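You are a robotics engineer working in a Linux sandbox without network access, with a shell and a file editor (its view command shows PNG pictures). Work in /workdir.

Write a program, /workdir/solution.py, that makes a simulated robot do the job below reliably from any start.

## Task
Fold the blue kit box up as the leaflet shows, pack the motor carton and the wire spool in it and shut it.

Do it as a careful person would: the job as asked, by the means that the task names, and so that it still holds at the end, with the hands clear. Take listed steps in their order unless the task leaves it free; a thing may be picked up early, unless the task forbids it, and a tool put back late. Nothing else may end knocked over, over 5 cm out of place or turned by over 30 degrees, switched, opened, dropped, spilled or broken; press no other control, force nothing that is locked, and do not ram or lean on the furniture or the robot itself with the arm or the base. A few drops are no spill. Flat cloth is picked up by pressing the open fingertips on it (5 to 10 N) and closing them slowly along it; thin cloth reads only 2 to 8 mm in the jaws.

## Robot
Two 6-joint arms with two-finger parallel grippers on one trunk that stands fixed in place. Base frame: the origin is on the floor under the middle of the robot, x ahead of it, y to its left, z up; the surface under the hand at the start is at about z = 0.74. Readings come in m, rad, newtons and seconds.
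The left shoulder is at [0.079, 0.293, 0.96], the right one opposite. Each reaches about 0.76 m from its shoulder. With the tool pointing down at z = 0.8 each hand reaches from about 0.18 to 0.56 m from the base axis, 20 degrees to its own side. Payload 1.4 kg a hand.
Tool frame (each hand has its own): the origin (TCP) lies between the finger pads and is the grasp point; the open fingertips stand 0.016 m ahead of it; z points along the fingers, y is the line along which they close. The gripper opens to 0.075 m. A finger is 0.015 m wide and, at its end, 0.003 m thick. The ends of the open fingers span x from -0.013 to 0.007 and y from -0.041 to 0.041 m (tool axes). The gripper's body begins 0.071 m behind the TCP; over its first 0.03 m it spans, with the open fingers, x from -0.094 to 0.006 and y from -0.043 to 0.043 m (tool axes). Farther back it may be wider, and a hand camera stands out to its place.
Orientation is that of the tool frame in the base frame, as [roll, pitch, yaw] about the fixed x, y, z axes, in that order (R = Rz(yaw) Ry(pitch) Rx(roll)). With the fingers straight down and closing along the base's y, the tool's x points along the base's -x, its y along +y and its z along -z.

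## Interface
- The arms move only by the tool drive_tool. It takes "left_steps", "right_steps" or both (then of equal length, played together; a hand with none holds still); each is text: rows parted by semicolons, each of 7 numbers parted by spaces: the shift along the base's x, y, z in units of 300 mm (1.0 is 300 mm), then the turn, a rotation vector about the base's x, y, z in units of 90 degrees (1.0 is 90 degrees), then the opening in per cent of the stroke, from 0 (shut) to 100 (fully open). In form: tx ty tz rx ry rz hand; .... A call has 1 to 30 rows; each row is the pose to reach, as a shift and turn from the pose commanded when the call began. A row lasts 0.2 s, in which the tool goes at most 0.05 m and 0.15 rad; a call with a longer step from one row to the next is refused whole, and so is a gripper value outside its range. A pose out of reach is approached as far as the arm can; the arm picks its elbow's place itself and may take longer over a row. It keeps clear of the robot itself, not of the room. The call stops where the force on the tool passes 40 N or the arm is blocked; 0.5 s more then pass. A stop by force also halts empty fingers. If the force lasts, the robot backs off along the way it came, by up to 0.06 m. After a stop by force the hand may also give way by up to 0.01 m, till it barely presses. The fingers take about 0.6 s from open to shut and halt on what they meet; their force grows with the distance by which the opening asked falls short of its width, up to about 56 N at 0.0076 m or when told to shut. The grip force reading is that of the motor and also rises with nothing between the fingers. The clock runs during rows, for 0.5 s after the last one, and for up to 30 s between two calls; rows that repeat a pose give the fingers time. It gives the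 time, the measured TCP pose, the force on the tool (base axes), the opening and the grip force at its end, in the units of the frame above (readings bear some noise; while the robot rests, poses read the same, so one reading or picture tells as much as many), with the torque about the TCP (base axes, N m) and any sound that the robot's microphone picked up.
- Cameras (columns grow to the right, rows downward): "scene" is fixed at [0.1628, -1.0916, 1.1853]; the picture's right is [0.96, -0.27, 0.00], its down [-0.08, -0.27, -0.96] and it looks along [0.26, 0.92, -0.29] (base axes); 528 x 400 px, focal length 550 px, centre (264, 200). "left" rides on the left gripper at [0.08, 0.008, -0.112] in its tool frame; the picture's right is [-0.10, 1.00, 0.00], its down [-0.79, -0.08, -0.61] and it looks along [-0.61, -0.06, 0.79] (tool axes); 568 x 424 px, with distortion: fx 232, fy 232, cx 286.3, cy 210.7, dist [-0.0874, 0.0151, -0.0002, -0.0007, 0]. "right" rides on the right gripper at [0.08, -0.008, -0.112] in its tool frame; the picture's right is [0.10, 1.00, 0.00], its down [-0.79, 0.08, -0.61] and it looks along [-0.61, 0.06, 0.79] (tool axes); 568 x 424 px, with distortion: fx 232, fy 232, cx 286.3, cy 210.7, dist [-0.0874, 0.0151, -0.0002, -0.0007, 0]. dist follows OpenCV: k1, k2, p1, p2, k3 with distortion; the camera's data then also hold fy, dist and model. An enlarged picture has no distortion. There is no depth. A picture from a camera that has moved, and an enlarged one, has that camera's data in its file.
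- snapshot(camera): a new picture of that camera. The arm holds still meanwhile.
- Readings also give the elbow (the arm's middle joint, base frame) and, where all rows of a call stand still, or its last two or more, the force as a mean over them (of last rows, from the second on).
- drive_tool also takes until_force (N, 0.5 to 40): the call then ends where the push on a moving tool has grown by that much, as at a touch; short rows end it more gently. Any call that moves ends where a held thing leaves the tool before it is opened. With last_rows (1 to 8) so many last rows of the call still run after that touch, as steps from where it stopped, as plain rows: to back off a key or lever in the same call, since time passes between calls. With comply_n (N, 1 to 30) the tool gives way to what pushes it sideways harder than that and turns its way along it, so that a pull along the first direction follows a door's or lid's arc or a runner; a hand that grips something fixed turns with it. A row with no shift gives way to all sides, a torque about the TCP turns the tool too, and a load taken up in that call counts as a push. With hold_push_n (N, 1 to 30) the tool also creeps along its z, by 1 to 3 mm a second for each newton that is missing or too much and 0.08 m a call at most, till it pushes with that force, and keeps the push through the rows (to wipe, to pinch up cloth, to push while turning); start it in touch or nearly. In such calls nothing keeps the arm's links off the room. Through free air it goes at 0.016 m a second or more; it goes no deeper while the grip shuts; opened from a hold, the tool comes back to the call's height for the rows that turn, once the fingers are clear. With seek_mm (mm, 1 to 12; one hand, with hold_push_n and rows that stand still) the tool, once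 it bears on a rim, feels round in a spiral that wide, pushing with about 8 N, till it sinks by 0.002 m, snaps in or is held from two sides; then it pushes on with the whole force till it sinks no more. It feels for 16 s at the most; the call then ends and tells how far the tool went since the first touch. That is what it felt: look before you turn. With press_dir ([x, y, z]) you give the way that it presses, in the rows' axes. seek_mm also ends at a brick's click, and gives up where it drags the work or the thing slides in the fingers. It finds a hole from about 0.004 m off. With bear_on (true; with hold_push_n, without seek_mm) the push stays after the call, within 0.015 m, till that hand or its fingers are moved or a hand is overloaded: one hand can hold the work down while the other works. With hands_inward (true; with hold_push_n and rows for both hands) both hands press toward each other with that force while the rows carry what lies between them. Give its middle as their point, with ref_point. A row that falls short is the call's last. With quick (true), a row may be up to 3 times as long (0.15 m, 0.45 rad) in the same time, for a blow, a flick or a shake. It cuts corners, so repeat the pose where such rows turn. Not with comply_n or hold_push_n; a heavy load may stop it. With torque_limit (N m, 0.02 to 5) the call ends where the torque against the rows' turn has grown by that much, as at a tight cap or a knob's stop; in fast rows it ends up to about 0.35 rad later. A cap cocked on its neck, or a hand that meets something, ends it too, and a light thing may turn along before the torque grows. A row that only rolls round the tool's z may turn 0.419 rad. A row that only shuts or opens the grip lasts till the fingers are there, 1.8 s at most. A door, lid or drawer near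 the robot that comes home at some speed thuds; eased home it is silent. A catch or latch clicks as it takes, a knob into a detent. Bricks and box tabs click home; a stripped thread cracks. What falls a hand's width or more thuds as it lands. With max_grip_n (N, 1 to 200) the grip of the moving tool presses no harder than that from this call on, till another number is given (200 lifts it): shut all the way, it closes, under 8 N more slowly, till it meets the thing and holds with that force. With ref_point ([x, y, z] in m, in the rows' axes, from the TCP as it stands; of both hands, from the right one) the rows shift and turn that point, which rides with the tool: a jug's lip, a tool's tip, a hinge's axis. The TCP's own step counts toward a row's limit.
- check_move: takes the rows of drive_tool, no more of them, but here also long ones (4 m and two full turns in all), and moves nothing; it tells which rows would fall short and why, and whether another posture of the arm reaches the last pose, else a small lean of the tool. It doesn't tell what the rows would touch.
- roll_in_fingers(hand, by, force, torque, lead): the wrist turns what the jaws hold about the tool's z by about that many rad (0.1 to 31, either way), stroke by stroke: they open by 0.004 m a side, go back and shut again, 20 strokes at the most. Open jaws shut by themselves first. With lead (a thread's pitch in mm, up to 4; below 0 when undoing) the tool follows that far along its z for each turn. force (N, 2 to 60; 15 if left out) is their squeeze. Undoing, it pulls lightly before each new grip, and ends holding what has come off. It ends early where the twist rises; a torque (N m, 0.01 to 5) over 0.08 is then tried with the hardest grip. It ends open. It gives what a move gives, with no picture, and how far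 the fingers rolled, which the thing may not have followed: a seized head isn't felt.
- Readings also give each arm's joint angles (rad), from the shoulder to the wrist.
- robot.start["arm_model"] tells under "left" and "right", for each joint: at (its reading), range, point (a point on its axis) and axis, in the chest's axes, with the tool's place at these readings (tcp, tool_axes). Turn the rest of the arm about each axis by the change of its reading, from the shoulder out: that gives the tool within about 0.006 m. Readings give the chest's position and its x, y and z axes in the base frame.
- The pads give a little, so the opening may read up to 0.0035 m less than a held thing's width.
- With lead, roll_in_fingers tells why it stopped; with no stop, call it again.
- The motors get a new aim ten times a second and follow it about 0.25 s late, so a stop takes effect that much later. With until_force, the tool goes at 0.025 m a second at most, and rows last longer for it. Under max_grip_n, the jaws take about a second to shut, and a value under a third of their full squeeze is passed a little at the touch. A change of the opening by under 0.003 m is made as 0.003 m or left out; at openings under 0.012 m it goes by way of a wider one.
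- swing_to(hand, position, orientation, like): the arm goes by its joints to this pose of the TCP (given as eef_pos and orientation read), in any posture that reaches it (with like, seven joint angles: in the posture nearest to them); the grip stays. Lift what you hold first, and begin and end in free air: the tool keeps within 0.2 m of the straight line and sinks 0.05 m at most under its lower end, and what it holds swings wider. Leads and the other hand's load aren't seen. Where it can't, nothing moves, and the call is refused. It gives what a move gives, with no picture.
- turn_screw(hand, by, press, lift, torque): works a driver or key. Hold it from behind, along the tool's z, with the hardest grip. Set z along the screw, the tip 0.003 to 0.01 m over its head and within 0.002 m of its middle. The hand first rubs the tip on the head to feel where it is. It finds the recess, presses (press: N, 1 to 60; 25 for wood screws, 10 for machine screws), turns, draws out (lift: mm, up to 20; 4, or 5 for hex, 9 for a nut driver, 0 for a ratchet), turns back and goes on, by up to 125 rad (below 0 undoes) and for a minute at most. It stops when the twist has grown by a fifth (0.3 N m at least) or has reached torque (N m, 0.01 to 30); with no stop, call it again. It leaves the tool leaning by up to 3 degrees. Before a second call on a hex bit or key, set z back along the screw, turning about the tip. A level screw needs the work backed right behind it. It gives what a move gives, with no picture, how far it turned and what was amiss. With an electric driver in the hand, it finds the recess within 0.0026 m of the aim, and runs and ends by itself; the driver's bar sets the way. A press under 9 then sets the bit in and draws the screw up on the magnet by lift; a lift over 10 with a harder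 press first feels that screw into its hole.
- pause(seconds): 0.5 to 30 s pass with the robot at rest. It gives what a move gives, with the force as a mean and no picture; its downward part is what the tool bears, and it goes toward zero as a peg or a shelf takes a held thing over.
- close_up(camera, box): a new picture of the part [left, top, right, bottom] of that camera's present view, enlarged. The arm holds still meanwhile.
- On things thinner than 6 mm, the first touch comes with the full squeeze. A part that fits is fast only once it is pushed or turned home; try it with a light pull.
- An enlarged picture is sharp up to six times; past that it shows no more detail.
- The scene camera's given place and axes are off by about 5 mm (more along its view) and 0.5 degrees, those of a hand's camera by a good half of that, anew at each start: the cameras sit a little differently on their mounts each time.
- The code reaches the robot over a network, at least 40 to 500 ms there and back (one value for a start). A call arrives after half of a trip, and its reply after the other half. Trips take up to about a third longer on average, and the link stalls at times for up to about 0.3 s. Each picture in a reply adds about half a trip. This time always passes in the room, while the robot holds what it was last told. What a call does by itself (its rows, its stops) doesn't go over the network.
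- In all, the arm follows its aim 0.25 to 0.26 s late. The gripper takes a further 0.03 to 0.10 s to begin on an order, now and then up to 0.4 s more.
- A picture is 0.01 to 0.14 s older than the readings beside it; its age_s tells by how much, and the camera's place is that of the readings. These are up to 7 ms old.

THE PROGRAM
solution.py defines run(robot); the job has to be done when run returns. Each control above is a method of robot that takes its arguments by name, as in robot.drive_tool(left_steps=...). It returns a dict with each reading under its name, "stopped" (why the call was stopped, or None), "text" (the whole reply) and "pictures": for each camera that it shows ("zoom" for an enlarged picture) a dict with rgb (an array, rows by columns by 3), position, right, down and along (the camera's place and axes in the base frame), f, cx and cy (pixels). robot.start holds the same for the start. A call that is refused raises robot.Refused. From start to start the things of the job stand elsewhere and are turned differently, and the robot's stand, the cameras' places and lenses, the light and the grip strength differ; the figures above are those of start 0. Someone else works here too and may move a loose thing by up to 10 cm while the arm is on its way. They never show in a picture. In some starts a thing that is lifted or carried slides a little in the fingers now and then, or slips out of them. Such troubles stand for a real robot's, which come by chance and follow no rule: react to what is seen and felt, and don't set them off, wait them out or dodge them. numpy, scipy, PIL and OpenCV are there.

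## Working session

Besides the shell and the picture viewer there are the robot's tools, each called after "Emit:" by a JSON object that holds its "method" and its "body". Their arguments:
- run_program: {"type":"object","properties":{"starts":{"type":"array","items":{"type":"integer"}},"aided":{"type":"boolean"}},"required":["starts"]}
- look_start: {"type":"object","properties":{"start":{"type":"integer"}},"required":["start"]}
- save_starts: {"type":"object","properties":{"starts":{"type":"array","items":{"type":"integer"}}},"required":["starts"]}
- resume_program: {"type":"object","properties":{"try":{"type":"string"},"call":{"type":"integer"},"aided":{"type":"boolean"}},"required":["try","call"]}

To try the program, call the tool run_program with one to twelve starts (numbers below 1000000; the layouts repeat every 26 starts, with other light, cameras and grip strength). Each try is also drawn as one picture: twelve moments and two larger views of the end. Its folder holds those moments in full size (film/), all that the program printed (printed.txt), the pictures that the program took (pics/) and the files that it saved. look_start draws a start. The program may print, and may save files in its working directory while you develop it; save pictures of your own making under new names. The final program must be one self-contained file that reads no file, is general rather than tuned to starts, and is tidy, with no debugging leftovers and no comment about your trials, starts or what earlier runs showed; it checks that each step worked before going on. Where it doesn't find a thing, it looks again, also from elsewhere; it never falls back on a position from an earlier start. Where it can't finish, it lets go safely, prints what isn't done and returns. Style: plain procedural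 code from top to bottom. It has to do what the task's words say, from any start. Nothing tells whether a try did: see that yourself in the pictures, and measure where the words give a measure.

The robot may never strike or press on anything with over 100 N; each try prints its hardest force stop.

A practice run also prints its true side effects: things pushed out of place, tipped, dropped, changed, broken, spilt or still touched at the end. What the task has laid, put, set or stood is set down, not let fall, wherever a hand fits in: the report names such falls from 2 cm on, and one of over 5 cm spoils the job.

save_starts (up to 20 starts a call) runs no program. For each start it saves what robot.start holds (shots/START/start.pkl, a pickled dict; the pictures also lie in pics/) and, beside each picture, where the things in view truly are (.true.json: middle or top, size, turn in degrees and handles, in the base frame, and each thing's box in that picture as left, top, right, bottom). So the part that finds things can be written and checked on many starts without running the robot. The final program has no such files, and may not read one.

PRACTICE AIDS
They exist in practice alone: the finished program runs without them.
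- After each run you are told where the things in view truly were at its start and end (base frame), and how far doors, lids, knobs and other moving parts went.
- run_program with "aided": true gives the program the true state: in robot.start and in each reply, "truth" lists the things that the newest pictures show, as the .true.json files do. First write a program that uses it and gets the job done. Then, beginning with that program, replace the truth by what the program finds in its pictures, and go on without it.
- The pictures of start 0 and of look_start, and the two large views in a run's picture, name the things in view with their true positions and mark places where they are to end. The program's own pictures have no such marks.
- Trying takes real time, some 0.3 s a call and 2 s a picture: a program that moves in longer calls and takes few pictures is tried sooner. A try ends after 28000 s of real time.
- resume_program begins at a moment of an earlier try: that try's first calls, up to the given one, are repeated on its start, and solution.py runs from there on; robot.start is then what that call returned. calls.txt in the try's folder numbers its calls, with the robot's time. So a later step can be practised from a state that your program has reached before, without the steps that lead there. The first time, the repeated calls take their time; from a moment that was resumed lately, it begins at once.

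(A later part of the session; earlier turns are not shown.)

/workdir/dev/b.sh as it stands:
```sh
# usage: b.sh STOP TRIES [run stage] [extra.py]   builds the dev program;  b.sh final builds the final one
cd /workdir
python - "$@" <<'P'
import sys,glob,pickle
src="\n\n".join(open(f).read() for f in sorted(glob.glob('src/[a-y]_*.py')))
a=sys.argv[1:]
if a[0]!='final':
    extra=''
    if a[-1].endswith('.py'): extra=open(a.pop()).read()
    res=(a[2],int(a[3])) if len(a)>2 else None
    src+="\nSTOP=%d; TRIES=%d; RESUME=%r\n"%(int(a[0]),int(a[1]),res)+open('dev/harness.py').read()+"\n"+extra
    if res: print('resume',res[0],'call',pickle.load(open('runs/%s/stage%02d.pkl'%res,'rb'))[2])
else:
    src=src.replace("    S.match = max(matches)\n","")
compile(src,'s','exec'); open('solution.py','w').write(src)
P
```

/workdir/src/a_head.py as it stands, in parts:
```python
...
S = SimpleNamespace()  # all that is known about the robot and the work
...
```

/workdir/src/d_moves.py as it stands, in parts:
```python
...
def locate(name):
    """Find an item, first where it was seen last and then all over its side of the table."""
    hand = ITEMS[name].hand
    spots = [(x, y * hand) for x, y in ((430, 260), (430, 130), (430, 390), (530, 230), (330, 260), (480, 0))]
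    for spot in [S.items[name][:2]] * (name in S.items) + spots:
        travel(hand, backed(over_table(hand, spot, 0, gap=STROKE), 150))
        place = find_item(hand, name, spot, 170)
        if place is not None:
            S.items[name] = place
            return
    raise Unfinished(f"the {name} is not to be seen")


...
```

Emit:
{"method": "run_program", "body": {"starts": [14], "aided": true}}

```text
start 14: the program ran to its end; ended at 19 s after 12 calls; force stops 0; side effects: none; picture: runs/059_start14/film.png
truly, at the start (base frame, m): blue kit box middle [0.386, -0.01, 0.741], turned -99.0 degrees; motor carton middle [0.458, 0.267, 0.754], turned 42.0 degrees; blue kit box inside top [0.388, -0.01, 0.743], turned -99.0 degrees; wire spool middle [0.478, -0.206, 0.753], turned -111.0 degrees; blue kit box left front ear middle [0.304, 0.112, 0.741], turned to -0.0 degrees (shut 90.0, open 0.0); blue kit box left side middle [0.403, 0.097, 0.741], turned to 0.0 degrees (shut 90.0, open 0.0); blue kit box left back ear middle [0.499, 0.081, 0.741], turned to 0.0 degrees (shut 90.0, open 0.0); blue kit box front wall middle [0.289, 0.005, 0.741], turned to -0.0 degrees (shut 90.0, open 0.0); blue kit box wall top middle [0.264, 0.009, 0.741], turned to -0.0 degrees (shut 90.0, open 0.0); blue kit box inner wall middle [0.24, 0.013, 0.741], turned to -0.0 degrees (shut 90.0, open 0.0); blue kit box back wall middle [0.483, -0.026, 0.741], turned to -0.0 degrees (shut 90.0, open 0.0); blue kit box left lid wing middle [0.593, 0.056, 0.741], turned to 0.0 degrees (shut 90.0, open 0.0); blue kit box right front ear middle [0.27, -0.101, 0.741], turned to -0.0 degrees (shut 90.0, open 0.0); blue kit box right side middle [0.369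, -0.117, 0.741], turned to 0.0 degrees (shut 90.0, open 0.0); blue kit box lid middle [0.575, -0.04, 0.741], turned to 0.0 degrees (shut 90.0, open 0.0); blue kit box right back ear middle [0.465, -0.132, 0.741], turned to 0.0 degrees (shut 90.0, open 0.0)
truly, at the end (base frame, m): blue kit box middle [0.386, -0.01, 0.741], turned -99.0 degrees; motor carton middle [0.458, 0.267, 0.754], turned 42.0 degrees; blue kit box inside top [0.388, -0.01, 0.743], turned -99.0 degrees; wire spool middle [0.478, -0.206, 0.753], turned -111.0 degrees; blue kit box left front ear middle [0.304, 0.112, 0.741], turned to -0.0 degrees (shut 90.0, open 0.0); blue kit box right side middle [0.369, -0.117, 0.741], turned to 0.0 degrees (shut 90.0, open 0.0); blue kit box left side middle [0.403, 0.097, 0.741], turned to 0.0 degrees (shut 90.0, open 0.0); blue kit box right front ear middle [0.27, -0.101, 0.741], turned to -0.0 degrees (shut 90.0, open 0.0); blue kit box right back ear middle [0.465, -0.132, 0.741], turned to 0.0 degrees (shut 90.0, open 0.0); blue kit box left back ear middle [0.499, 0.081, 0.741], turned to 0.0 degrees (shut 90.0, open 0.0); blue kit box right lid wing middle [0.562, -0.138, 0.741], turned to 0.0 degrees (shut 90.0, open 0.0); blue kit box wall top middle [0.264, 0.009, 0.741], turned to -0.0 degrees (shut 90.0, open 0.0); blue kit box front wall middle [0.289, 0.005, 0.741], turned to -0.0 degrees (shut 90.0, open 0.0); blue kit box inner wall middle [0.24, 0.013, 0.741], turned to -0.0 degrees (shut 90.0, open 0.0); blue kit box back wall middle [0.483, -0.026, 0.741], turned to -0.0 degrees (shut 90.0, open 0.0); blue kit box left lid wing middle [0.593, 0.056, 0.741], turned to 0.0 degrees (shut 90.0, open 0.0)
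truly, parts that move: blue kit box left front ear turns from 90 (shut) to 0 (open) degrees: -0 at the start, -0 to -0 on the way, -0 at the end; blue kit box left side turns from 90 (shut) to 0 (open) degrees: 0 at the start, 0 to 0 on the way, 0 at the end; blue kit box left back ear turns from 90 (shut) to 0 (open) degrees: 0 at the start, 0 to 0 on the way, 0 at the end; blue kit box front wall turns from 90 (shut) to 0 (open) degrees: -0 at the start, -0 to -0 on the way, -0 at the end; blue kit box wall top turns from 90 (shut) to 0 (open) degrees: -0 at the start, -0 to -0 on the way, -0 at the end; blue kit box inner wall turns from 90 (shut) to 0 (open) degrees: -0 at the start, -0 to -0 on the way, -0 at the end; blue kit box back wall turns from 90 (shut) to 0 (open) degrees: -0 at the start, -0 to -0 on the way, -0 at the end; blue kit box left lid wing turns from 90 (shut) to 0 (open) degrees: 0 at the start, 0 to 0 on the way, 0 at the end
stage 1 KeyError('carton')
FAILED stage 1 move the carton out of the way call 12
end 1 calls 12 retries []
```

```bash
cd /workdir; cat runs/059_start14/log.txt | cut -c1-170 | head -16; python - <<'E'
s=open('/workdir/src/d_moves.py').read()
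s=s.replace("for spot in [S.items[name][:2]] * (name in S.items) + spots:","for spot in [S.items[name][:2]] + spots if name in S.items else spots:")
open('/workdir/src/d_moves.py','w').write(s)
E
sh dev/b.sh 9 2
```

```text
#### stage 0 find the blank call 0 time 0.0 real 0
  1 l travel -90 300 150 > -87 300 150 box(-34,-10,-9,t0)   
  2 r travel -90 -300 150 > -88 -301 148 box(-34,-10,-9,t0)   
  3 l travel -93 90 146 > -91 90 144 box(-34,-10,-9,t0)   
LOOK 4 l 323/0.76 ok [392.2 -10.2  -9.2] err [ 6.2 -0.2 -0.2]  cpu0.2
  5 l travel -50 68 139 > -51 69 139 box(-6,-1,0,t0)   
LOOK 6 l 374/0.92 ok [400.2  -3.6  -6.9] err [14.2  6.4  2.1]  cpu0.2
  7 l travel -106 293 150 > -107 290 148 box(-13,-8,-2,t0)   
  8 r travel -62 -95 146 > -60 -96 146 box(-13,-8,-2,t0)   
LOOK 9 r 358/0.91 ok [385.8 -10.   -8.6] err [-0.2 -0.   0.4]  cpu0.2
  10 r travel -23 -59 139 > -25 -60 140 box(0,0,-0,t0)   
LOOK 11 r 410/0.93 ok [386.9 -10.   -8.9] err [0.9 0.  0.1]  cpu0.2
  12 r travel -11 -295 150 > -11 -293 149 box(-1,-0,-0,t0)   
#### stage 1 move the carton out of the way call 12 time 19.2 real 9
Traceback (most recent call last):
  File "solution.py", line 1503, in run
```

Emit:
{"method": "run_program", "body": {"starts": [14], "aided": true}}

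```text
start 14: the program ran to its end; ended at 319 s after 194 calls; force stops 0; side effects: none; picture: runs/060_start14/film.png
truly, at the start (base frame, m): blue kit box middle [0.386, -0.01, 0.741], turned -99.0 degrees; motor carton middle [0.458, 0.267, 0.754], turned 42.0 degrees; blue kit box inside top [0.388, -0.01, 0.743], turned -99.0 degrees; wire spool middle [0.478, -0.206, 0.753], turned -111.0 degrees; blue kit box left front ear middle [0.304, 0.112, 0.741], turned to -0.0 degrees (shut 90.0, open 0.0); blue kit box left side middle [0.403, 0.097, 0.741], turned to 0.0 degrees (shut 90.0, open 0.0); blue kit box left back ear middle [0.499, 0.081, 0.741], turned to 0.0 degrees (shut 90.0, open 0.0); blue kit box front wall middle [0.289, 0.005, 0.741], turned to -0.0 degrees (shut 90.0, open 0.0); blue kit box wall top middle [0.264, 0.009, 0.741], turned to -0.0 degrees (shut 90.0, open 0.0); blue kit box inner wall middle [0.24, 0.013, 0.741], turned to -0.0 degrees (shut 90.0, open 0.0); blue kit box back wall middle [0.483, -0.026, 0.741], turned to -0.0 degrees (shut 90.0, open 0.0); blue kit box left lid wing middle [0.593, 0.056, 0.741], turned to 0.0 degrees (shut 90.0, open 0.0); blue kit box right front ear middle [0.27, -0.101, 0.741], turned to -0.0 degrees (shut 90.0, open 0.0); blue kit box right side middle [0.369, -0.117, 0.741], turned to 0.0 degrees (shut 90.0, open 0.0); blue kit box lid middle [0.575, -0.04, 0.741], turned to 0.0 degrees (shut 90.0, open 0.0); blue kit box right back ear middle [0.465, -0.132, 0.741], turned to 0.0 degrees (shut 90.0, open 0.0)
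truly, at the end (base frame, m): blue kit box middle [0.375, -0.015, 0.742], turned -94.0 degrees; motor carton middle [0.448, 0.401, 0.754], turned 13.0 degrees; blue kit box inside top [0.377, -0.015, 0.743], turned -94.0 degrees; wire spool middle [0.451, -0.372, 0.753], turned -133.0 degrees; blue kit box right front ear middle [0.269, -0.1, 0.762], turned to -3.9 degrees (shut 90.0, open 0.0); blue kit box right side middle [0.369, -0.104, 0.763], turned to 81.6 degrees (shut 90.0, open 0.0); blue kit box front wall middle [0.277, -0.009, 0.742], turned to 0.1 degrees (shut 90.0, open 0.0); blue kit box wall top middle [0.252, -0.007, 0.742], turned to -0.0 degrees (shut 90.0, open 0.0); blue kit box inner wall middle [0.228, -0.005, 0.742], turned to -0.0 degrees (shut 90.0, open 0.0); blue kit box right back ear middle [0.467, -0.112, 0.762], turned to -3.9 degrees (shut 90.0, open 0.0); blue kit box left front ear middle [0.281, 0.084, 0.763], turned to -10.3 degrees (shut 90.0, open 0.0); blue kit box left side middle [0.381, 0.073, 0.763], turned to 86.6 degrees (shut 90.0, open 0.0); blue kit box back wall middle [0.473, -0.021, 0.742], turned to -0.0 degrees (shut 90.0, open 0.0); blue kit box left back ear middle [0.478, 0.071, 0.763], turned to -10.4 degrees (shut 90.0, open 0.0); blue kit box right lid wing middle [0.563, -0.125, 0.742], turned to 0.6 degrees (shut 90.0, open 0.0); blue kit box lid middle [0.566, -0.027, 0.742], turned to 0.0 degrees (shut 90.0, open 0.0)
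truly, parts that move: blue kit box left front ear turns from 90 (shut) to 0 (open) degrees: -0 at the start, -26.1 to 1.3 on the way, -10.3 at the end; blue kit box left side turns from 90 (shut) to 0 (open) degrees: 0 at the start, -0.1 to 147.4 on the way, 86.6 at the end; blue kit box left back ear turns from 90 (shut) to 0 (open) degrees: 0 at the start, -26.6 to 0.1 on the way, -10.4 at the end; blue kit box front wall turns from 90 (shut) to 0 (open) degrees: -0 at the start, -0.1 to 1.9 on the way, 0.1 at the end; blue kit box wall top turns from 90 (shut) to 0 (open) degrees: -0 at the start, -0 to -0 on the way, -0 at the end; blue kit box inner wall turns from 90 (shut) to 0 (open) degrees: -0 at the start, -0 to -0 on the way, -0 at the end; blue kit box back wall turns from 90 (shut) to 0 (open) degrees: -0 at the start, -1.2 to 10.2 on the way, -0 at the end; blue kit box left lid wing turns from 90 (shut) to 0 (open) degrees: 0 at the start, 0 to 3.3 on the way, 1.3 at the end
end 9 calls 194 retries []
```

```bash
cd /workdir; ls; wc -l src/*.py dev/harness.py; cat src/a_head.py src/b_arm.py
```

```text
dev
pics
runs
shots
solution.py
src
start0
  202 src/a_head.py
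  248 src/b_arm.py
  277 src/c_see.py
  185 src/d_moves.py
  492 src/e_steps.py
   98 dev/harness.py
 1502 total
"""Fold the blue kit box, pack the motor carton and the wire spool in it, and shut it.

Lengths are in millimetres and angles in degrees; joint angles are in radians.
Box axes: u points from the front wall to the lid, v to the left of that, z up from the table.
A pose is (fingertip position, tool axes, jaw gap), in box axes unless it is said to be in base axes.
Folded card springs back to about six tenths of its fold, so most creases are folded too far first.
"""
from types import SimpleNamespace

import cv2
import numpy as np
from scipy.spatial.transform import Rotation

LEFT, RIGHT = 1, -1
HAND = {LEFT: "left", RIGHT: "right"}
U, V, Z = np.eye(3)
TABLE = 740.0
CARD = 3.0
TIP = 16.0 * Z
STROKE = 75.0
JOINTS = [0, 1, 3, 4, 5, 6]

ITEMS = {
    "carton": SimpleNamespace(hand=LEFT, width=45, seen_at=28, ring=66, contrast=0.04, likeness=0.6, aside=(450, 400)),
    "spool": SimpleNamespace(hand=RIGHT, width=48, seen_at=13, ring=48, contrast=0.02, likeness=0.7, aside=(450, -370)),
}

S = SimpleNamespace()  # all that is known about the robot and the work


class Unfinished(Exception):
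    """The job cannot go on."""


# ---------------------------------------------------------------- geometry

def sin(degrees):
    return np.sin(np.radians(degrees))


def cos(degrees):
    return np.cos(np.radians(degrees))


def length(vector):
    return np.linalg.norm(vector, axis=-1)


def wrap(degrees):
    return (degrees + 180) % 360 - 180


def from_rotvec(vector):
    return cv2.Rodrigues(np.array(vector, float))[0]


def to_rotvec(matrix):
    return Rotation.from_matrix(matrix).as_rotvec()


def turn(axis, degrees):
    return from_rotvec(axis * np.radians(degrees))


def tool_axes(along, wedge):
    """The fingers point along the first vector; their wide side, opposite the camera, faces the second."""
    z = along / length(along)
    x = z * (wedge @ z) - wedge
    x /= length(x)
    return np.column_stack([x, np.cross(z, x), z])


def upright(wedge, lean=0, towards=0):
    """Fingers down, wide side to the heading `wedge`, then tipped by `lean` to point to the heading `towards`."""
    return turn(turn(Z, towards) @ V, -lean) @ tool_axes(-Z, turn(Z, wedge) @ U)


def shifted(pose, shift=(0, 0, 0), gap=None):
    return np.add(pose[0], shift), pose[1], pose[2] if gap is None else gap


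def backed(pose, distance):
    return shifted(pose, -distance * pose[1][:, 2])


def swung(pose, rotation, pivot=(0, 0, 0)):
    return pivot + rotation @ np.subtract(pose[0], pivot), rotation @ pose[1], pose[2]


def box_frame(place=None):
    x, y, heading = S.state[-3:] if place is None else place
    return turn(Z, heading), np.array([x, y, TABLE])


def to_base(pose, place=None):
    rotation, origin = box_frame(place)
    return origin + rotation @ pose[0], rotation @ pose[1], pose[2]


def to_box(pose):
    rotation, origin = box_frame()
    return rotation.T @ (pose[0] - origin), rotation.T @ pose[1], pose[2]


# ---------------------------------------------------------------- the blank

def make_panels():
    """Every panel with its parent, a point on its crease, the direction away from that, and its flat outline."""
    def mirrored(points):
        return [(u, -v) for u, v in points[::-1]]

    middle = {
        "base": (None, 0, 1, [(76.5, 86.5), (-76.5, 86.5)]),
        "front": ("base", -76.5, -1, [(-76.5, 88), (-120, 88)]),
        "top": ("front", -120, -1, [(-120, 84), (-126.3, 84)]),
        "inner": ("top", -126.3, -1, [(-126.3, 83.7), (-168, 81)]),
        "back": ("base", 76.5, 1, [(120, 86.5), (76.5, 86.5)]),
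        "lid": ("back", 120, 1, [(263, 83), (120, 83)]),
        "flap": ("lid", 263, 1, [(297.5, 65.5), (263, 77.2)]),
    }
    outlines = {
        "side": [(73.5, 86.5), (73.5, 129.9), (-73.5, 129.9), (-73.5, 86.5)],
        "front ear": [(-73.5, 90.1), (-73.5, 127.9), (-110, 127.9), (-129.6, 117.8), (-129.6, 90.1)],
        "back ear": [(123.7, 90.1), (123.7, 117.8), (104, 127.9), (73.5, 127.9), (73.5, 90.1)],
        "wing": [(255.5, 83), (242.6, 117), (164.5, 117), (152, 111), (141, 104), (133, 97.5), (128, 90.5), (126, 83)],
    }
    rows = [(name, parent, u * U, way * U, half + mirrored(half)) for name, (parent, u, way, half) in middle.items()]
    for side, word in HAND.items():
        creases = {"side": ("base", 86.5 * side * V, side * V), "front ear": (word + " side", -73.5 * U, -U),
                   "back ear": (word + " side", 73.5 * U, U), "wing": ("lid", 83 * side * V, side * V)}
        for name, points in outlines.items():
            rows.append((f"{word} {name}", *creases[name], points if side == LEFT else mirrored(points)))
    panels = {}
    for name, parent, point, away, outline in rows:
        outline = np.array(outline, float)
        edges = np.roll(outline, -1, 0) - outline
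        normals = np.c_[edges[:, 1], -edges[:, 0]] / length(edges)[:, None]
        panels[name] = SimpleNamespace(
            parent=parent, point=point, away=away, axis=np.cross(away, Z), outline=outline, normals=normals,
            offsets=(normals * outline).sum(1), chain=[name] + panels[parent].chain if parent else [])
    return panels


PANELS = make_panels()
SLOTS = [np.array([(-72.8, b), (-67.8, b), (-67.8, a), (-72.8, a)]) for a, b in ((29.3, 66.2), (-66.2, -29.3))]


def make_rim_samples():
    """Points along the rims of both faces of every panel: panel number, face, u, v and the rim's direction."""
    samples = []
    for number, (name, panel) in enumerate(PANELS.items()):
        for loop in [panel.outline] + (SLOTS if name == "base" else []):
            for a, b in zip(loop, np.roll(loop, -1, 0)):
                span = length(b - a)
                count = max(1, int((span - 2) / (4 if span > 50 else 2.4)))
                for i in range(count):
                    u, v = a + (b - a) / span * (1 + (span - 2) * (i + 0.5) / count)
                    on_tab = u < -167.5 and 27 < abs(v) < 68
                    samples += [] if on_tab else [[number, face, u, v, *(b - a) / span] for face in (1, -1)]
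    return np.array(samples)


def make_face_samples():
    """Points spread over the panels: panel number, u and v."""
    grid = np.mgrid[-165:300:14, -126:127:12].reshape(2, -1).T
    return np.vstack([np.insert(grid[(grid @ panel.normals.T < panel.offsets - 1).all(1)], 0, number, 1)
                      for number, panel in enumerate(PANELS.values())])


RIM_SAMPLES = make_rim_samples()
FACE_SAMPLES = make_face_samples()


def fold(angles):
    """The rotation and shift that take every panel from the flat blank to its place in box axes."""
    places = {"base": (np.eye(3), CARD / 2 * Z)}
    for name, panel in list(PANELS.items())[1:]:
        rotation, shift = places[panel.parent]
        bend = turn(panel.axis, angles[name])
        places[name] = rotation @ bend, shift + rotation @ (panel.point - bend @ panel.point)
    return places


def folded_points(angles, numbers, flat):
    """Flat points of the numbered panels in box axes, with the rotations of their panels."""
    rotations, shifts = (np.array(part)[numbers] for part in zip(*fold(angles).values()))
    return np.einsum("nij,nj->ni", rotations, flat) + shifts, rotations


def on_panel(name, angle, along, radius, toward, slant, gap=0, flip=False, others=None):
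    """The pose that pinches a panel, folded by `angle`, at `radius` from its crease and `along` that crease.

    At slant 0 the fingers come over the free edge; at slant 90 they lie along the crease and point `toward`.
    """
    panel = PANELS[name]
    rotation, shift = fold({**S.angles, **(others or {}), name: angle})[name]
    point = panel.point + radius * panel.away + along * np.abs(toward)
    fingers = toward * sin(slant) - panel.away * cos(slant)
    wedge = toward * cos(slant) + panel.away * sin(slant)
    return rotation @ point + shift, rotation @ tool_axes(fingers, -wedge if flip else wedge), gap


# ---------------------------------------------------------------- the arms

# Errors of one arm: joint zeros (6), camera shift and turn (6), base shift and turn (6), sag of four joints (4).
ERROR_MEAN = np.r_[np.zeros(15), np.radians([0, -0.8, 0]), 0.001, 0.0005, 0.010, 0.014]
ERROR_SPREAD = np.r_[np.radians([0.8, 0.8, 1.0, 1.7, 1.7, 2.6]), 2.3, 2.3, 2.6, np.radians([0.3, 0.25, 0.2]),
                     7, 3, 2, np.radians([0.35, 0.4, 0.2]), 0.0004, 0.002, 0.004, 0.005]
ERRORS = {LEFT: slice(0, 22), RIGHT: slice(22, 44)}
BACKLASH = 0.0017


def reading(hand, name):
    return np.array(S.reply[f"{HAND[hand]}_{name}"])


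def joints(hand):
    return reading(hand, "joint angles")[JOINTS]


def jaw_gap(hand):
    return 1000 * float(reading(hand, "finger_gap"))


def read_pose(hand):
    return 1000 * reading(hand, "eef_pos"), Rotation.from_euler("xyz", reading(hand, "orientation")).as_matrix()


def camera_frame(picture):
    axes = np.column_stack([picture["right"], picture["down"], picture["along"]])
    return Rotation.from_matrix(axes).as_matrix(), 1000 * np.array(picture["position"])


def begin(robot):
    """Set up the knowledge from the robot's first reply."""
    S.robot, S.reply, S.arm = robot, robot.start, {}
    chest, chest_axes = np.array(S.reply["chest position"]), np.array(S.reply["chest axes"]).T
    for hand, word in HAND.items():
        model = S.reply["arm_model"][word]
        position, axes = read_pose(hand)
        camera_axes, camera = camera_frame(S.reply["pictures"][word])
        joint_axes = np.array(model["axis"])[JOINTS] @ chest_axes.T
        S.arm[hand] = SimpleNamespace(
            at=np.array(model["at"])[JOINTS], limits=np.array(model["range"])[JOINTS].T,
            points=1000 * (np.array(model["point"])[JOINTS] @ chest_axes.T + chest),
            axes=joint_axes / length(joint_axes)[:, None], tcp=position, tool=axes,
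            camera=axes.T @ (camera - position), camera_axes=axes.T @ camera_axes,
            command=(position, axes, STROKE), bias=np.zeros(3), play=0.0)
    S.state = np.r_[ERROR_MEAN, ERROR_MEAN, 420, 0, 0]
    S.covariance = np.diag(np.r_[ERROR_SPREAD, ERROR_SPREAD, 0, 0, 0] ** 2)
    S.angles = {name: 0.0 for name in PANELS}
    S.items, S.clicks = {}, 0


def forward(hand, q):
    """The TCP, the tool axes, and the points and axes of the joints for these joint angles."""
    arm = S.arm[hand]
    rotation, shift, points, axes = np.eye(3), np.zeros(3), [], []
    for point, axis, change in zip(arm.points, arm.axes, q - arm.at):
        points.append(rotation @ point + shift)
        axes.append(rotation @ axis)
        rotation = rotation @ from_rotvec(axis * change)
        shift = points[-1] - rotation @ point
    return rotation @ arm.tcp + shift, rotation @ arm.tool, np.array(points), np.array(axes)


def inverse(hand, position, axes, q=None):
    """Joint angles for a TCP pose, and how far they stay from their limits (negative: out of reach)."""
    arm = S.arm[hand]
    if q is None:
        out = position - arm.points[0]
        heading = np.arctan2(out[1], out[0])
        roll = np.radians(wrap(np.degrees(np.arctan2(-axes[1, 0], -axes[0, 0]) - heading)))
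        q = np.array([-heading, 0.6, 1.5, 0.8, 1.57, np.clip(roll, -1.8, 1.8)])
    for _ in range(40):
        now, now_axes, points, joint_axes = forward(hand, q)
        error = np.r_[position - now, 200 * to_rotvec(axes @ now_axes.T)]
        if length(error) < 0.05:
            return q, np.min([q - arm.limits[0], arm.limits[1] - q])
        jacobian = np.vstack([np.cross(joint_axes, now - points).T, 200 * joint_axes.T])
        change = jacobian.T @ np.linalg.solve(jacobian @ jacobian.T + 10 * np.eye(6), error)
        q = np.clip(q + change * min(1, 0.4 / np.abs(change).max()), *arm.limits)
    return q, -length(error) / 100


def reach_margin(hand, base_pose):
    return inverse(hand, base_pose[0] - base_pose[1] @ TIP, base_pose[1])[1]


def pose_error(hand, q, errors):
    """The shift and the turn that lead from the tool's read pose to its true one."""
    arm = S.arm[hand]
    position, axes, points, joint_axes = forward(hand, q)
    centres = np.array([points[1:3].mean(0), points[2:4].mean(0), points[4], points[5] + 40 * axes[:, 2]])
    weights = np.outer([0.0118, 0.0098, 0.0059, 0.0069], -Z)
    load = [joint_axes[j] @ np.cross(centres[j - 1:] - points[j], weights[j - 1:]).sum(0) for j in range(1, 5)]
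    bent, bent_axes = forward(hand, q + errors[:6] + np.r_[arm.play, errors[18:] * load, 0])[:2]
    tilt = from_rotvec(errors[15:18])
    return tilt @ (bent - arm.points[0]) + arm.points[0] + errors[12:15] - position, tilt @ bent_axes @ axes.T


def fingertip(hand):
    """The true pose of a hand."""
    position, axes = read_pose(hand)
    shift, rotation = pose_error(hand, joints(hand), S.state[ERRORS[hand]])
    return to_box((position + shift + rotation @ axes @ TIP, rotation @ axes, jaw_gap(hand)))


def motor_pose(hand, pose, q=None):
    """The TCP pose to command so that the hand truly takes this pose, and the joint angles there."""
    tip, axes, gap = to_base(pose)
    shift, rotation = np.zeros(3), np.eye(3)
    for _ in range(2):
        q = inverse(hand, tip - axes @ TIP - shift, rotation.T @ axes, q)[0]
        shift, rotation = pose_error(hand, q, S.state[ERRORS[hand]])
    return (tip - axes @ TIP - shift, rotation.T @ axes, gap), q


def make_rows(start, targets, step):
    rows = []
    for position, axes, gap in targets:
        rotvec = to_rotvec(axes @ start[1].T)
        count = int(max(length(position - start[0]) / step, length(rotvec) / 0.135)) + 1
        rows += [(start[0] + (position - start[0]) * t, from_rotvec(rotvec * t) @ start[1],
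                  start[2] + (gap - start[2]) * t) for t in np.arange(1, count + 1) / count]
        start = rows[-1]
    return rows


def row_text(start, row):
    numbers = np.r_[(row[0] - start[0]) / 300, to_rotvec(row[1] @ start[1].T) / (np.pi / 2),
                    np.clip(100 * row[2] / STROKE, 0, 100)]
    return " ".join(f"{number:.5f}" for number in numbers)


def drive(targets, step=30, dwell=0, **options):
    """Run hands through TCP poses, given as {hand: [pose, ...]}; False if the motion was cut short."""
    rows = {hand: make_rows(S.arm[hand].command, poses, step) for hand, poses in targets.items()}
    count = max(len(part) for part in rows.values()) + round(dwell / 0.2)
    for first in range(0, count, 30):
        before = {hand: (arm.command, joints(hand)[0]) for hand, arm in S.arm.items()}
        steps = {}
        for hand, part in rows.items():
            chunk = [part[min(i, len(part) - 1)] for i in range(first, min(first + 30, count))]
            steps[HAND[hand] + "_steps"] = ";".join(row_text(S.arm[hand].command, row) for row in chunk)
            S.arm[hand].command = chunk[-1]
        S.reply = S.robot.drive_tool(**steps, **options)
        S.clicks += sum(line.count("click") for line in S.reply["text"].splitlines() if line.startswith("heard"))
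        complete = True
        for hand, arm in S.arm.items():
            arm.play = np.clip(arm.play - joints(hand)[0] + before[hand][1], -BACKLASH, BACKLASH)
            short = f"{HAND[hand]} hand out of reach" in S.reply["text"]
            if S.reply["stopped"] or short and length(read_pose(hand)[0] - arm.command[0]) > 10:
                arm.command, complete = (*read_pose(hand), arm.command[2]), False
        if not complete:
            # A stop takes the push off both hands, so a hand that holds the work down has to press again.
            idle = {hand: [before[hand][0]] for hand in HAND if hand not in rows}
            if S.reply["stopped"] and idle:
                drive({**idle, **{hand: [S.arm[hand].command] for hand in rows}})
            return False
    return True


def move_together(paths, **options):
    targets = {}
    for hand, poses in paths.items():
        q, targets[hand] = joints(hand), []
        for pose in poses:
            target, q = motor_pose(hand, pose, q)
            targets[hand].append(shifted(target, S.arm[hand].bias))
    return drive(targets, **options)


def move(hand, *poses, **options):
    return move_together({hand: poses}, **options)


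def correct(hand, pose, axes=(1, 1, 1), gain=0.9, limit=20):
    """Lead the hand's commands by what it trails behind this pose; gives the error that was found."""
    arm = S.arm[hand]
    error = (pose[0] - fingertip(hand)[0]) * axes
    arm.bias = arm.bias + gain * box_frame()[0] @ error
    arm.bias *= limit / max(limit, length(arm.bias))
    return length(error)


def relax(hand):
    S.arm[hand].bias = np.zeros(3)


def settle(hand, pose, within=2.0, axes=(1, 1, 1), limit=20, **options):
    """Move to a pose and correct for the soft joints until the hand is there."""
    for _ in range(4):
        move(hand, pose, **options)
        if length((pose[0] - fingertip(hand)[0]) * axes) < within:
            return True
        correct(hand, pose, axes, limit=limit)
    return False


def travel(hand, pose, **options):
    """Go through free air by the joints, so that the wrist turns the way it can."""
    arm = S.arm[hand]
    relax(hand)
    target, goal = motor_pose(hand, pose)
    start, height = joints(hand), read_pose(hand)[0][2]
    way = []
    for t in np.linspace(0, 1, int(np.abs(goal - start).max() / 0.35) + 2)[1:-1]:
        position, axes = forward(hand, start + (goal - start) * t)[:2]
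        way.append(([*position[:2], height + (target[0][2] - height) * t], axes, pose[2]))
    if not drive({hand: [shifted(row) for row in way] + [target]}, step=40, **options):
        return False
    # More lag than friction explains means that the record of the commanded pose has drifted.
    position, axes = read_pose(hand)
    lag, twist = position - arm.command[0], to_rotvec(axes @ arm.command[1].T)
    arm.command = (arm.command[0] + lag * max(0, 1 - 9 / (length(lag) + 1e-9)),
                   from_rotvec(twist * max(0, 1 - 0.025 / (length(twist) + 1e-9))) @ arm.command[1], pose[2])
    return True


def set_jaws(hand, gap, dwell=0.6, **options):
    return drive({hand: [shifted(S.arm[hand].command, gap=gap)]}, dwell=dwell, **options)


def wait(hand, seconds):
    drive({hand: [S.arm[hand].command]}, dwell=seconds)


def park(hand):
    if length(read_pose(hand)[0] - [330, 300 * hand, 905]) > 25:
        travel(hand, to_box((np.array([330, 300 * hand, 890]), upright(0), 0)))


def press(hand, point, axes, depth):
    """Bear on a point with the shut fingertips; the soft arm turns each millimetre of depth into half a newton."""
    pose = (np.array(point, float), axes, 0)
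    travel(hand, shifted(pose, 75 * Z))
    move(hand, shifted(pose, 9 * Z))
    for share in (0.25, 0.6, 1):
        correct(hand, pose, (1, 1, 0), 1.1)
        move(hand, shifted(pose, -share * depth * Z), step=12)


def rise(hand, height=85):
    """Take the load off a hand, then lift it straight up."""
    relax(hand)
    pose = shifted(fingertip(hand), gap=S.arm[hand].command[2])
    move(hand, shifted(pose, 4 * Z), shifted(pose, max(10, height - pose[0][2]) * Z), step=20)
```

```bash
cd /workdir; cat src/c_see.py
```

```text
# ---------------------------------------------------------------- seeing

def project(picture, points):
    """Pixels of points given in the camera's axes."""
    x, y = (points[..., i] / np.maximum(points[..., 2], 1) for i in range(2))
    k1, k2, p1, p2 = picture["dist"][:4]
    square = np.minimum(x * x + y * y, 4)
    radial = 1 + k1 * square + k2 * square * square
    x, y = (x * radial + 2 * p1 * x * y + p2 * (square + 2 * x * x),
            y * radial + 2 * p2 * x * y + p1 * (square + 2 * y * y))
    return np.stack([picture["cx"] + picture["f"] * x, picture["cy"] + picture["f"] * y], -1) - 0.5


def rays(picture, pixels):
    flat = (np.asarray(pixels, float) + 0.5 - [picture["cx"], picture["cy"]]) / picture["f"]
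    flat = cv2.undistortPointsIter(flat.reshape(-1, 1, 2), np.eye(3), np.array(picture["dist"], float),
                                   None, None, (cv2.TERM_CRITERIA_COUNT, 12, 0))
    return np.insert(flat.reshape(-1, 2), 2, 1, 1)


def sample(image, pixels, outside=0):
    pixels = pixels.astype("f4")
    return cv2.remap(image, pixels[..., 0], pixels[..., 1], cv2.INTER_LINEAR, borderValue=outside)


def hand_hulls(gap):
    """Convex pieces of a gripper in tool axes, each given by sections of (z, least x, most x, least y, most y)."""
    pieces = [[(z, -95, 9, -45, 45) for z in (-58, -85)], [(z, -75, -14, -30, 30) for z in (-80, -200)]]
    for side in (1, -1):
        inner = side * gap / 2
        finger = [(z, x, 7, inner, inner + side * thick) for z, x, thick in
                  ((17, -8, 3), (-10, -34, 7), (-45, -70, 24), (-66, -95, 25))]
        pieces += [finger[i:i + 2] for i in range(3)]
    return [np.array([(x, y, z) for z, *span in piece for x in span[:2] for y in span[2:]]) for piece in pieces]


def camera_pose(hand, picture, errors):
    """The true axes and place of the camera that took a picture, in base axes."""
    arm = S.arm[hand]
    axes, place = camera_frame(picture)
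    tool = axes @ arm.camera_axes.T
    shift, rotation = pose_error(hand, joints(hand), errors)
    mounted = rotation @ tool @ from_rotvec(errors[9:12])
    return (mounted @ arm.camera_axes,
            place - tool @ arm.camera + shift + rotation @ tool @ errors[6:9] + mounted @ arm.camera)


def take_picture(hand):
    """A picture with its measures of blue and the mask of what the two grippers hide."""
    picture = dict(S.robot.snapshot(camera=HAND[hand])["pictures"][HAND[hand]])
    rgb = picture["rgb"].astype("f4")
    blue = rgb @ np.float32([-0.25, -0.75, 1])
    picture["blue"] = cv2.GaussianBlur(blue, (0, 0), 0.6)
    picture["share"] = cv2.GaussianBlur(blue, (0, 0), 0.8) / (cv2.GaussianBlur(rgb[..., 2], (0, 0), 0.8) + 12)
    picture["hidden"] = hidden = np.zeros(blue.shape, "f4")
    axes, place = camera_pose(hand, picture, S.state[ERRORS[hand]])
    for other in HAND:
        tip, tool, gap = to_base(fingertip(other))
        for hull in hand_hulls(gap):
            points = (hull[:, None] + (hull - hull[:, None]) * np.linspace(0, 1, 5)[:, None, None, None]).reshape(-1, 3)
            points = ((points - TIP) @ tool.T + tip - place) @ axes
            points = points[(points[:, 2] > 10) & (length(points[:, :2]) < 2 * points[:, 2])]
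            if len(points) > 2:
                outline = cv2.convexHull(np.round(project(picture, points)).astype(np.int32))
                cv2.fillPoly(hidden, [outline], 1)
                cv2.polylines(hidden, [outline], True, 1, 8)
    return picture


def box_in_camera(hand, picture, state):
    axes, place = camera_pose(hand, picture, state[ERRORS[hand]])
    rotation, origin = box_frame(state[-3:])
    return axes.T @ rotation, axes.T @ (origin - place)


def cast(angles, origin, directions):
    """The panel that each ray meets first, and whether it meets one of its printed faces."""
    nearest, number = np.full(len(directions), np.inf), np.full(len(directions), -1)
    on_face = np.zeros(len(directions), bool)
    for i, (panel, (rotation, shift)) in enumerate(zip(PANELS.values(), fold(angles).values())):
        start, way = rotation.T @ (origin - shift), directions @ rotation
        normals = np.vstack([Z, -Z, np.insert(panel.normals, 2, 0, 1)])
        slope = way @ normals.T + 1e-12
        depth = (np.r_[CARD / 2, CARD / 2, panel.offsets] - normals @ start) / slope
        entries = np.where(slope < 0, depth, -np.inf)
        entry = entries.max(1)
        hit = (entry > 0) & (entry < np.minimum(nearest, np.where(slope > 0, depth, np.inf).min(1)))
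        face = entries.argmax(1) < 2
        for slot in [] if panel.parent else SLOTS:
            spot = (start + way * entry[:, None])[:, :2]
            face &= ~((spot > slot.min(0)) & (spot < slot.max(0))).all(1)
        nearest[hit], number[hit], on_face[hit] = entry[hit], i, face[hit]
    return number, on_face


def visible_rims(picture, rotation, shift, angles, chosen=slice(None)):
    """Rim points where blue should meet something else: their place, pixel, outward direction and panel."""
    samples = RIM_SAMPLES[chosen]
    numbers, faces = samples[:, 0].astype(int), samples[:, 1:2]
    points, axes = folded_points(angles, numbers, np.c_[samples[:, 2:4], faces * CARD / 2])
    eye, seen = -rotation.T @ shift, points @ rotation.T + shift
    pixels = project(picture, seen)
    facing = ((eye - points) * axes[:, :, 2] * faces).sum(1) > 0.12 * length(seen)
    keep = (facing & (length(seen[:, :2]) < 1.9 * seen[:, 2]) & (pixels > 3).all(1)
            & (pixels < np.array(picture["blue"].shape[::-1]) - 4).all(1))
    points, pixels, numbers, faces = points[keep], pixels[keep], numbers[keep], faces[keep]
    if not keep.any():
        return points, pixels, pixels, numbers
    rims = np.einsum("nij,nj->ni", axes[keep, :, :2], samples[keep, 4:])
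    along = project(picture, (points + rims) @ rotation.T + shift) - pixels
    outward = along[:, ::-1] * [-1, 1] * faces / (length(along)[:, None] + 1e-9)
    probes = np.vstack([pixels + distance * outward for distance in (-1.2, 0.6, 1.6)])
    met, on_face = (part.reshape(3, -1) for part in cast(angles, eye, rays(picture, probes) @ rotation))
    keep = (met[0] == numbers) & on_face[0] & ~on_face[1:].any(0) & (sample(picture["hidden"], pixels[None])[0] == 0)
    return points[keep], pixels[keep], outward[keep], numbers[keep]


def find_rims(picture, pixels, outward, reach):
    """How far outward from each pixel the blue really ends, and whether such an edge was found."""
    steps = np.arange(-reach - 2, reach + 2.1, 0.5)
    lines = pixels[:, None] + steps[:, None] * outward[:, None]
    blue, share = sample(picture["blue"], lines), sample(picture["share"], lines)
    hidden = sample(picture["hidden"], lines, 1)
    drop, inside = blue[:, 2:-6] - blue[:, 6:-2], share[:, :-8]
    good = (inside > 0.2) & (np.minimum(share[:, 8:], share[:, 6:-2]) < 0.6 * inside) & (drop > 4)
    good &= (hidden[:, 8:] + hidden[:, :-8] == 0) & (drop >= np.roll(drop, 1, 1)) & (drop > np.roll(drop, -1, 1))
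    score = good * np.minimum(drop / np.maximum(blue[:, :-8], 8), 0.7) / (1 + (steps[4:-4] / reach) ** 2)
    row, best = np.arange(len(pixels)), score[:, 1:-1].argmax(1) + 1
    before, peak, after = (drop[row, best + i] for i in (-1, 0, 1))
    offset = 0.25 * (after - before) / np.maximum(2 * peak - before - after, 1e-3)
    return steps[4:-4][best] + np.clip(offset, -0.5, 0.5), score[row, best] > 0.1


def fit_box(picture, rotation, shift, angles, spread, free, reaches):
    """Fit the box's pose in the camera, and the angles of the `free` panels, to the rims in a picture.

    `spread` is the covariance of the pose beforehand; `free` gives the spread of each angle.
    """
    angles, change = dict(angles), np.zeros(6 + len(free))
    prior = np.diag(np.r_[np.zeros(6), 1 / np.radians(list(free.values())) ** 2])
    prior[:6, :6] = np.linalg.inv(spread)
    for reach in reaches:
        points, pixels, outward, numbers = visible_rims(picture, rotation, shift, angles)
        if len(points) < 20:
            return SimpleNamespace(count=0, quality=0, change=change[:6])
        offsets, found = find_rims(picture, pixels, outward, reach)
        slope = np.stack([((project(picture, (points + axis) @ rotation.T + shift) - pixels) * outward).sum(1)
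                          for axis in (U, V, Z)], 1)
        columns, places = [slope, np.cross(points, slope)], fold(angles)
        for name in free:
            panel, (axes, origin) = PANELS[name], places[name]
            carried = np.array([name in other.chain for other in PANELS.values()])[numbers]
            motion = np.cross(axes @ panel.axis, points - axes @ panel.point - origin)
            columns.append((carried * (motion * slope).sum(1))[:, None])
        jacobian, step = np.hstack(columns), np.zeros(len(change))
        for i in range(6):
            misfit = (offsets - jacobian @ step) / max(0.7, 0.5 * reach * 0.7 ** i)
            weights = found / ((1 + misfit ** 2) * max(1, reach / 3)) ** 2
            information = jacobian.T @ (jacobian * weights[:, None]) + prior
            step = np.linalg.solve(information, jacobian.T @ (weights * offsets) - prior @ change)
        rotation, shift, change = rotation @ from_rotvec(step[3:6]), shift + rotation @ step[:3], change + step
        angles.update({name: angles[name] + np.degrees(bend) for name, bend in zip(free, step[6:])})
    matched = found & (np.abs(offsets - jacobian @ step) < 1.2)
    return SimpleNamespace(rotation=rotation, shift=shift, angles=angles, change=change[:6], count=matched.sum(),
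                           quality=matched.mean(), spread=np.linalg.inv(information)[:6, :6])


def scan_angle(picture, fit, name):
    """The angle at which a panel, with all that hangs on it, matches the picture best."""
    chosen = np.array([name in panel.chain for panel in PANELS.values()])[RIM_SAMPLES[:, 0].astype(int)]
    tried, scores = np.arange(-6, 115, 3.0), []
    for angle in tried:
        _, pixels, outward, _ = visible_rims(picture, fit.rotation, fit.shift, {**fit.angles, name: angle}, chosen)
        found = find_rims(picture, pixels, outward, 3)[1] if len(pixels) else np.zeros(0)
        scores.append(np.sum(found - 0.4) - 0.03 * abs(angle - S.angles[name]))
    return tried[np.argmax(scores)]


def search_box(hand, picture, distance, angle):
    """The place within this distance and angle of the expected one at which the box covers the most blue."""
    points = folded_points(S.angles, FACE_SAMPLES[:, 0], np.insert(FACE_SAMPLES[:, 1:], 2, 0, 1))[0]
    axes, eye = camera_pose(hand, picture, S.state[ERRORS[hand]])
    blue = np.where(picture["hidden"] > 0, 0.4, picture["share"] > 0.2).astype("f4")
    best = S.state[-3:]
    for step, part in ((16, 3), (4, 1)):
        grid = np.mgrid[-distance:distance + 1:step, -distance:distance + 1:step, :1].reshape(3, -1).T
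        candidates = []
        for heading in best[2] + np.arange(-angle, angle + 0.1, step / 2.5):
            rotation, origin = box_frame([*best[:2], heading])
            seen = ((points[::part] @ rotation.T + origin - eye) @ axes + (grid @ axes)[:, None]).astype("f4")
            scores = sample(blue, project(picture, seen), 0.4).mean(1)
            candidates.append((scores.max(), *(origin + grid[scores.argmax()])[:2], heading))
        best, distance, angle = np.array(max(candidates)[1:]), 20, 8
    return best


def match_box(hand, picture, place, moved, tipped, unknown):
    """Fit the box to a picture, starting from a place; gives the fit and the filter's state after it."""
    state, covariance = np.r_[S.state[:-3], place], S.covariance.copy()
    covariance[-3:, -3:] += np.diag([moved, moved, moved / 2.5]) ** 2
    rotation, shift = box_in_camera(hand, picture, state)
    jacobian = np.zeros((6, len(state)))
    for i in np.r_[ERRORS[hand], 44:47]:
        moved_rotation, moved_shift = box_in_camera(hand, picture, state + 1e-4 * (np.arange(47) == i))
        jacobian[:, i] = np.r_[rotation.T @ (moved_shift - shift), to_rotvec(rotation.T @ moved_rotation)] / 1e-4
    noise = np.array([0.6, 0.6, 0.45, 0.0025, 0.0025, 0.0025]) + tipped * np.array([0, 0, 1.5, 0.017, 0.017, 0])
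    spread = jacobian @ covariance @ jacobian.T + np.diag(noise ** 2)
    free = {name: 8 if abs(angle) > 3 else 2 for name, angle in list(S.angles.items())[1:]}
    fit = fit_box(picture, rotation, shift, S.angles, spread, free, (24, 16, 10, 6, 4, 3, 2))
    if fit.count and unknown:
        for name in unknown:
            fit.angles[name] = scan_angle(picture, fit, name)
        change, fit = fit.change, fit_box(picture, fit.rotation, fit.shift, fit.angles, spread, free, (6, 4, 3, 2))
        fit.change = fit.change + change
    gain = covariance @ jacobian.T @ np.linalg.inv(spread)
    fit.trusted = fit.count > 60 and fit.quality > 0.5 and fit.change @ np.linalg.solve(spread, fit.change) < 40
    if fit.trusted:
        fit.state, fit.covariance = state + gain @ fit.change, covariance - gain @ (spread - fit.spread) @ gain.T
    return fit


def look(hand, *unknown, moved=10, tipped=0.3, distance=130, angle=45):
    """Find the box in this hand's picture; that also refines the arm's errors and the panels' angles.

    The box may have moved by about `moved`, and tipped by `tipped`; the `unknown` panels may be at any angle.
    """
    picture = take_picture(hand)
    fit = match_box(hand, picture, S.state[-3:], moved, tipped, unknown)
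    if not fit.trusted or fit.quality < 0.7:
        other = match_box(hand, picture, search_box(hand, picture, distance, angle), 25, tipped, unknown)
        if other.trusted and (not fit.trusted or other.count > 1.15 * fit.count):
            fit = other
    if fit.trusted:
        S.state, S.covariance, S.angles = fit.state, fit.covariance, fit.angles
    return fit.trusted


def item_pattern(name, heading):
    """An item's colour measure seen from above, at 2 mm a pixel: a green disc, or a yellow label with a dark stripe."""
    x, y = np.mgrid[-48:49:2, -48:49:2]
    if name == "spool":
        return np.clip((25.5 - np.hypot(x, y)) / 3, 0, 1).astype("f4")
    along, across = x * cos(heading) + y * sin(heading), y * cos(heading) - x * sin(heading)
    inside = np.clip((1 - np.maximum(np.abs(along) - 35, np.abs(across) - 22.5)) / 2, 0, 1)
    return (inside * np.clip((across + 9) / 2, -1, 1)).astype("f4")


def find_item(hand, name, near, distance, floor=0):
    """Look for an item within a distance of a point; gives its x, y and heading in base axes, or None."""
    picture, item = take_picture(hand), ITEMS[name]
    red, green, blue = cv2.GaussianBlur(picture["rgb"].astype("f4"), (0, 0), 0.7).transpose(2, 0, 1)
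    if name == "spool":
        colour = np.clip((green - np.maximum(red, blue)) / (green + 15), 0, 0.4) ** 1.5
    else:
        colour = (green - blue) / (red + 15)
    span = np.arange(-distance - 48, distance + 49, 2)
    grid = np.stack(np.meshgrid(near[0] + span, near[1] + span, TABLE + floor + item.seen_at, indexing="ij"), -1)
    axes, eye = camera_pose(hand, picture, S.state[ERRORS[hand]])
    points = (grid[:, :, 0] - eye) @ axes
    pixels = project(picture, points)
    unseen = (sample(picture["hidden"], pixels, 1) > 0) | (length(points[..., :2]) > 1.8 * points[..., 2])
    plan = sample(colour, pixels)
    plain = unseen | (sample(picture["share"], pixels) > 0.2)
    plan[plain] = np.median(plan[~plain]) if (~plain).any() else 0
    # An item is whole in view, and stands out in its colour from all that lies around it.
    smooth = cv2.GaussianBlur(plan, (0, 0), 4)
    ring = cv2.circle(np.zeros((71, 71), "u1"), (35, 35), item.ring // 2, 1)
    alone = cv2.dilate(smooth, np.ones((9, 9), "u1")) - cv2.dilate(smooth, ring)
    covered = [cv2.filter2D(unseen.astype("f4"), -1, part / part.sum()) for part in (np.ones((29, 29)), ring)]
    likely = ((alone > item.contrast) & (covered[0] < 0.05) & (covered[1] < 0.25))[24:-24, 24:-24]
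    matches = []
    for heading in range(0, 1 if name == "spool" else 360, 4):
        score = cv2.matchTemplate(plan, item_pattern(name, heading), cv2.TM_CCOEFF_NORMED) * likely
        i, j = np.unravel_index(score.argmax(), score.shape)
        matches.append((score[i, j], *grid[i + 24, j + 24, 0, :2], heading, alone[i + 24, j + 24]))
    S.match = max(matches)
    return np.array(max(matches)[1:4]) if max(matches)[0] > item.likeness else None
```

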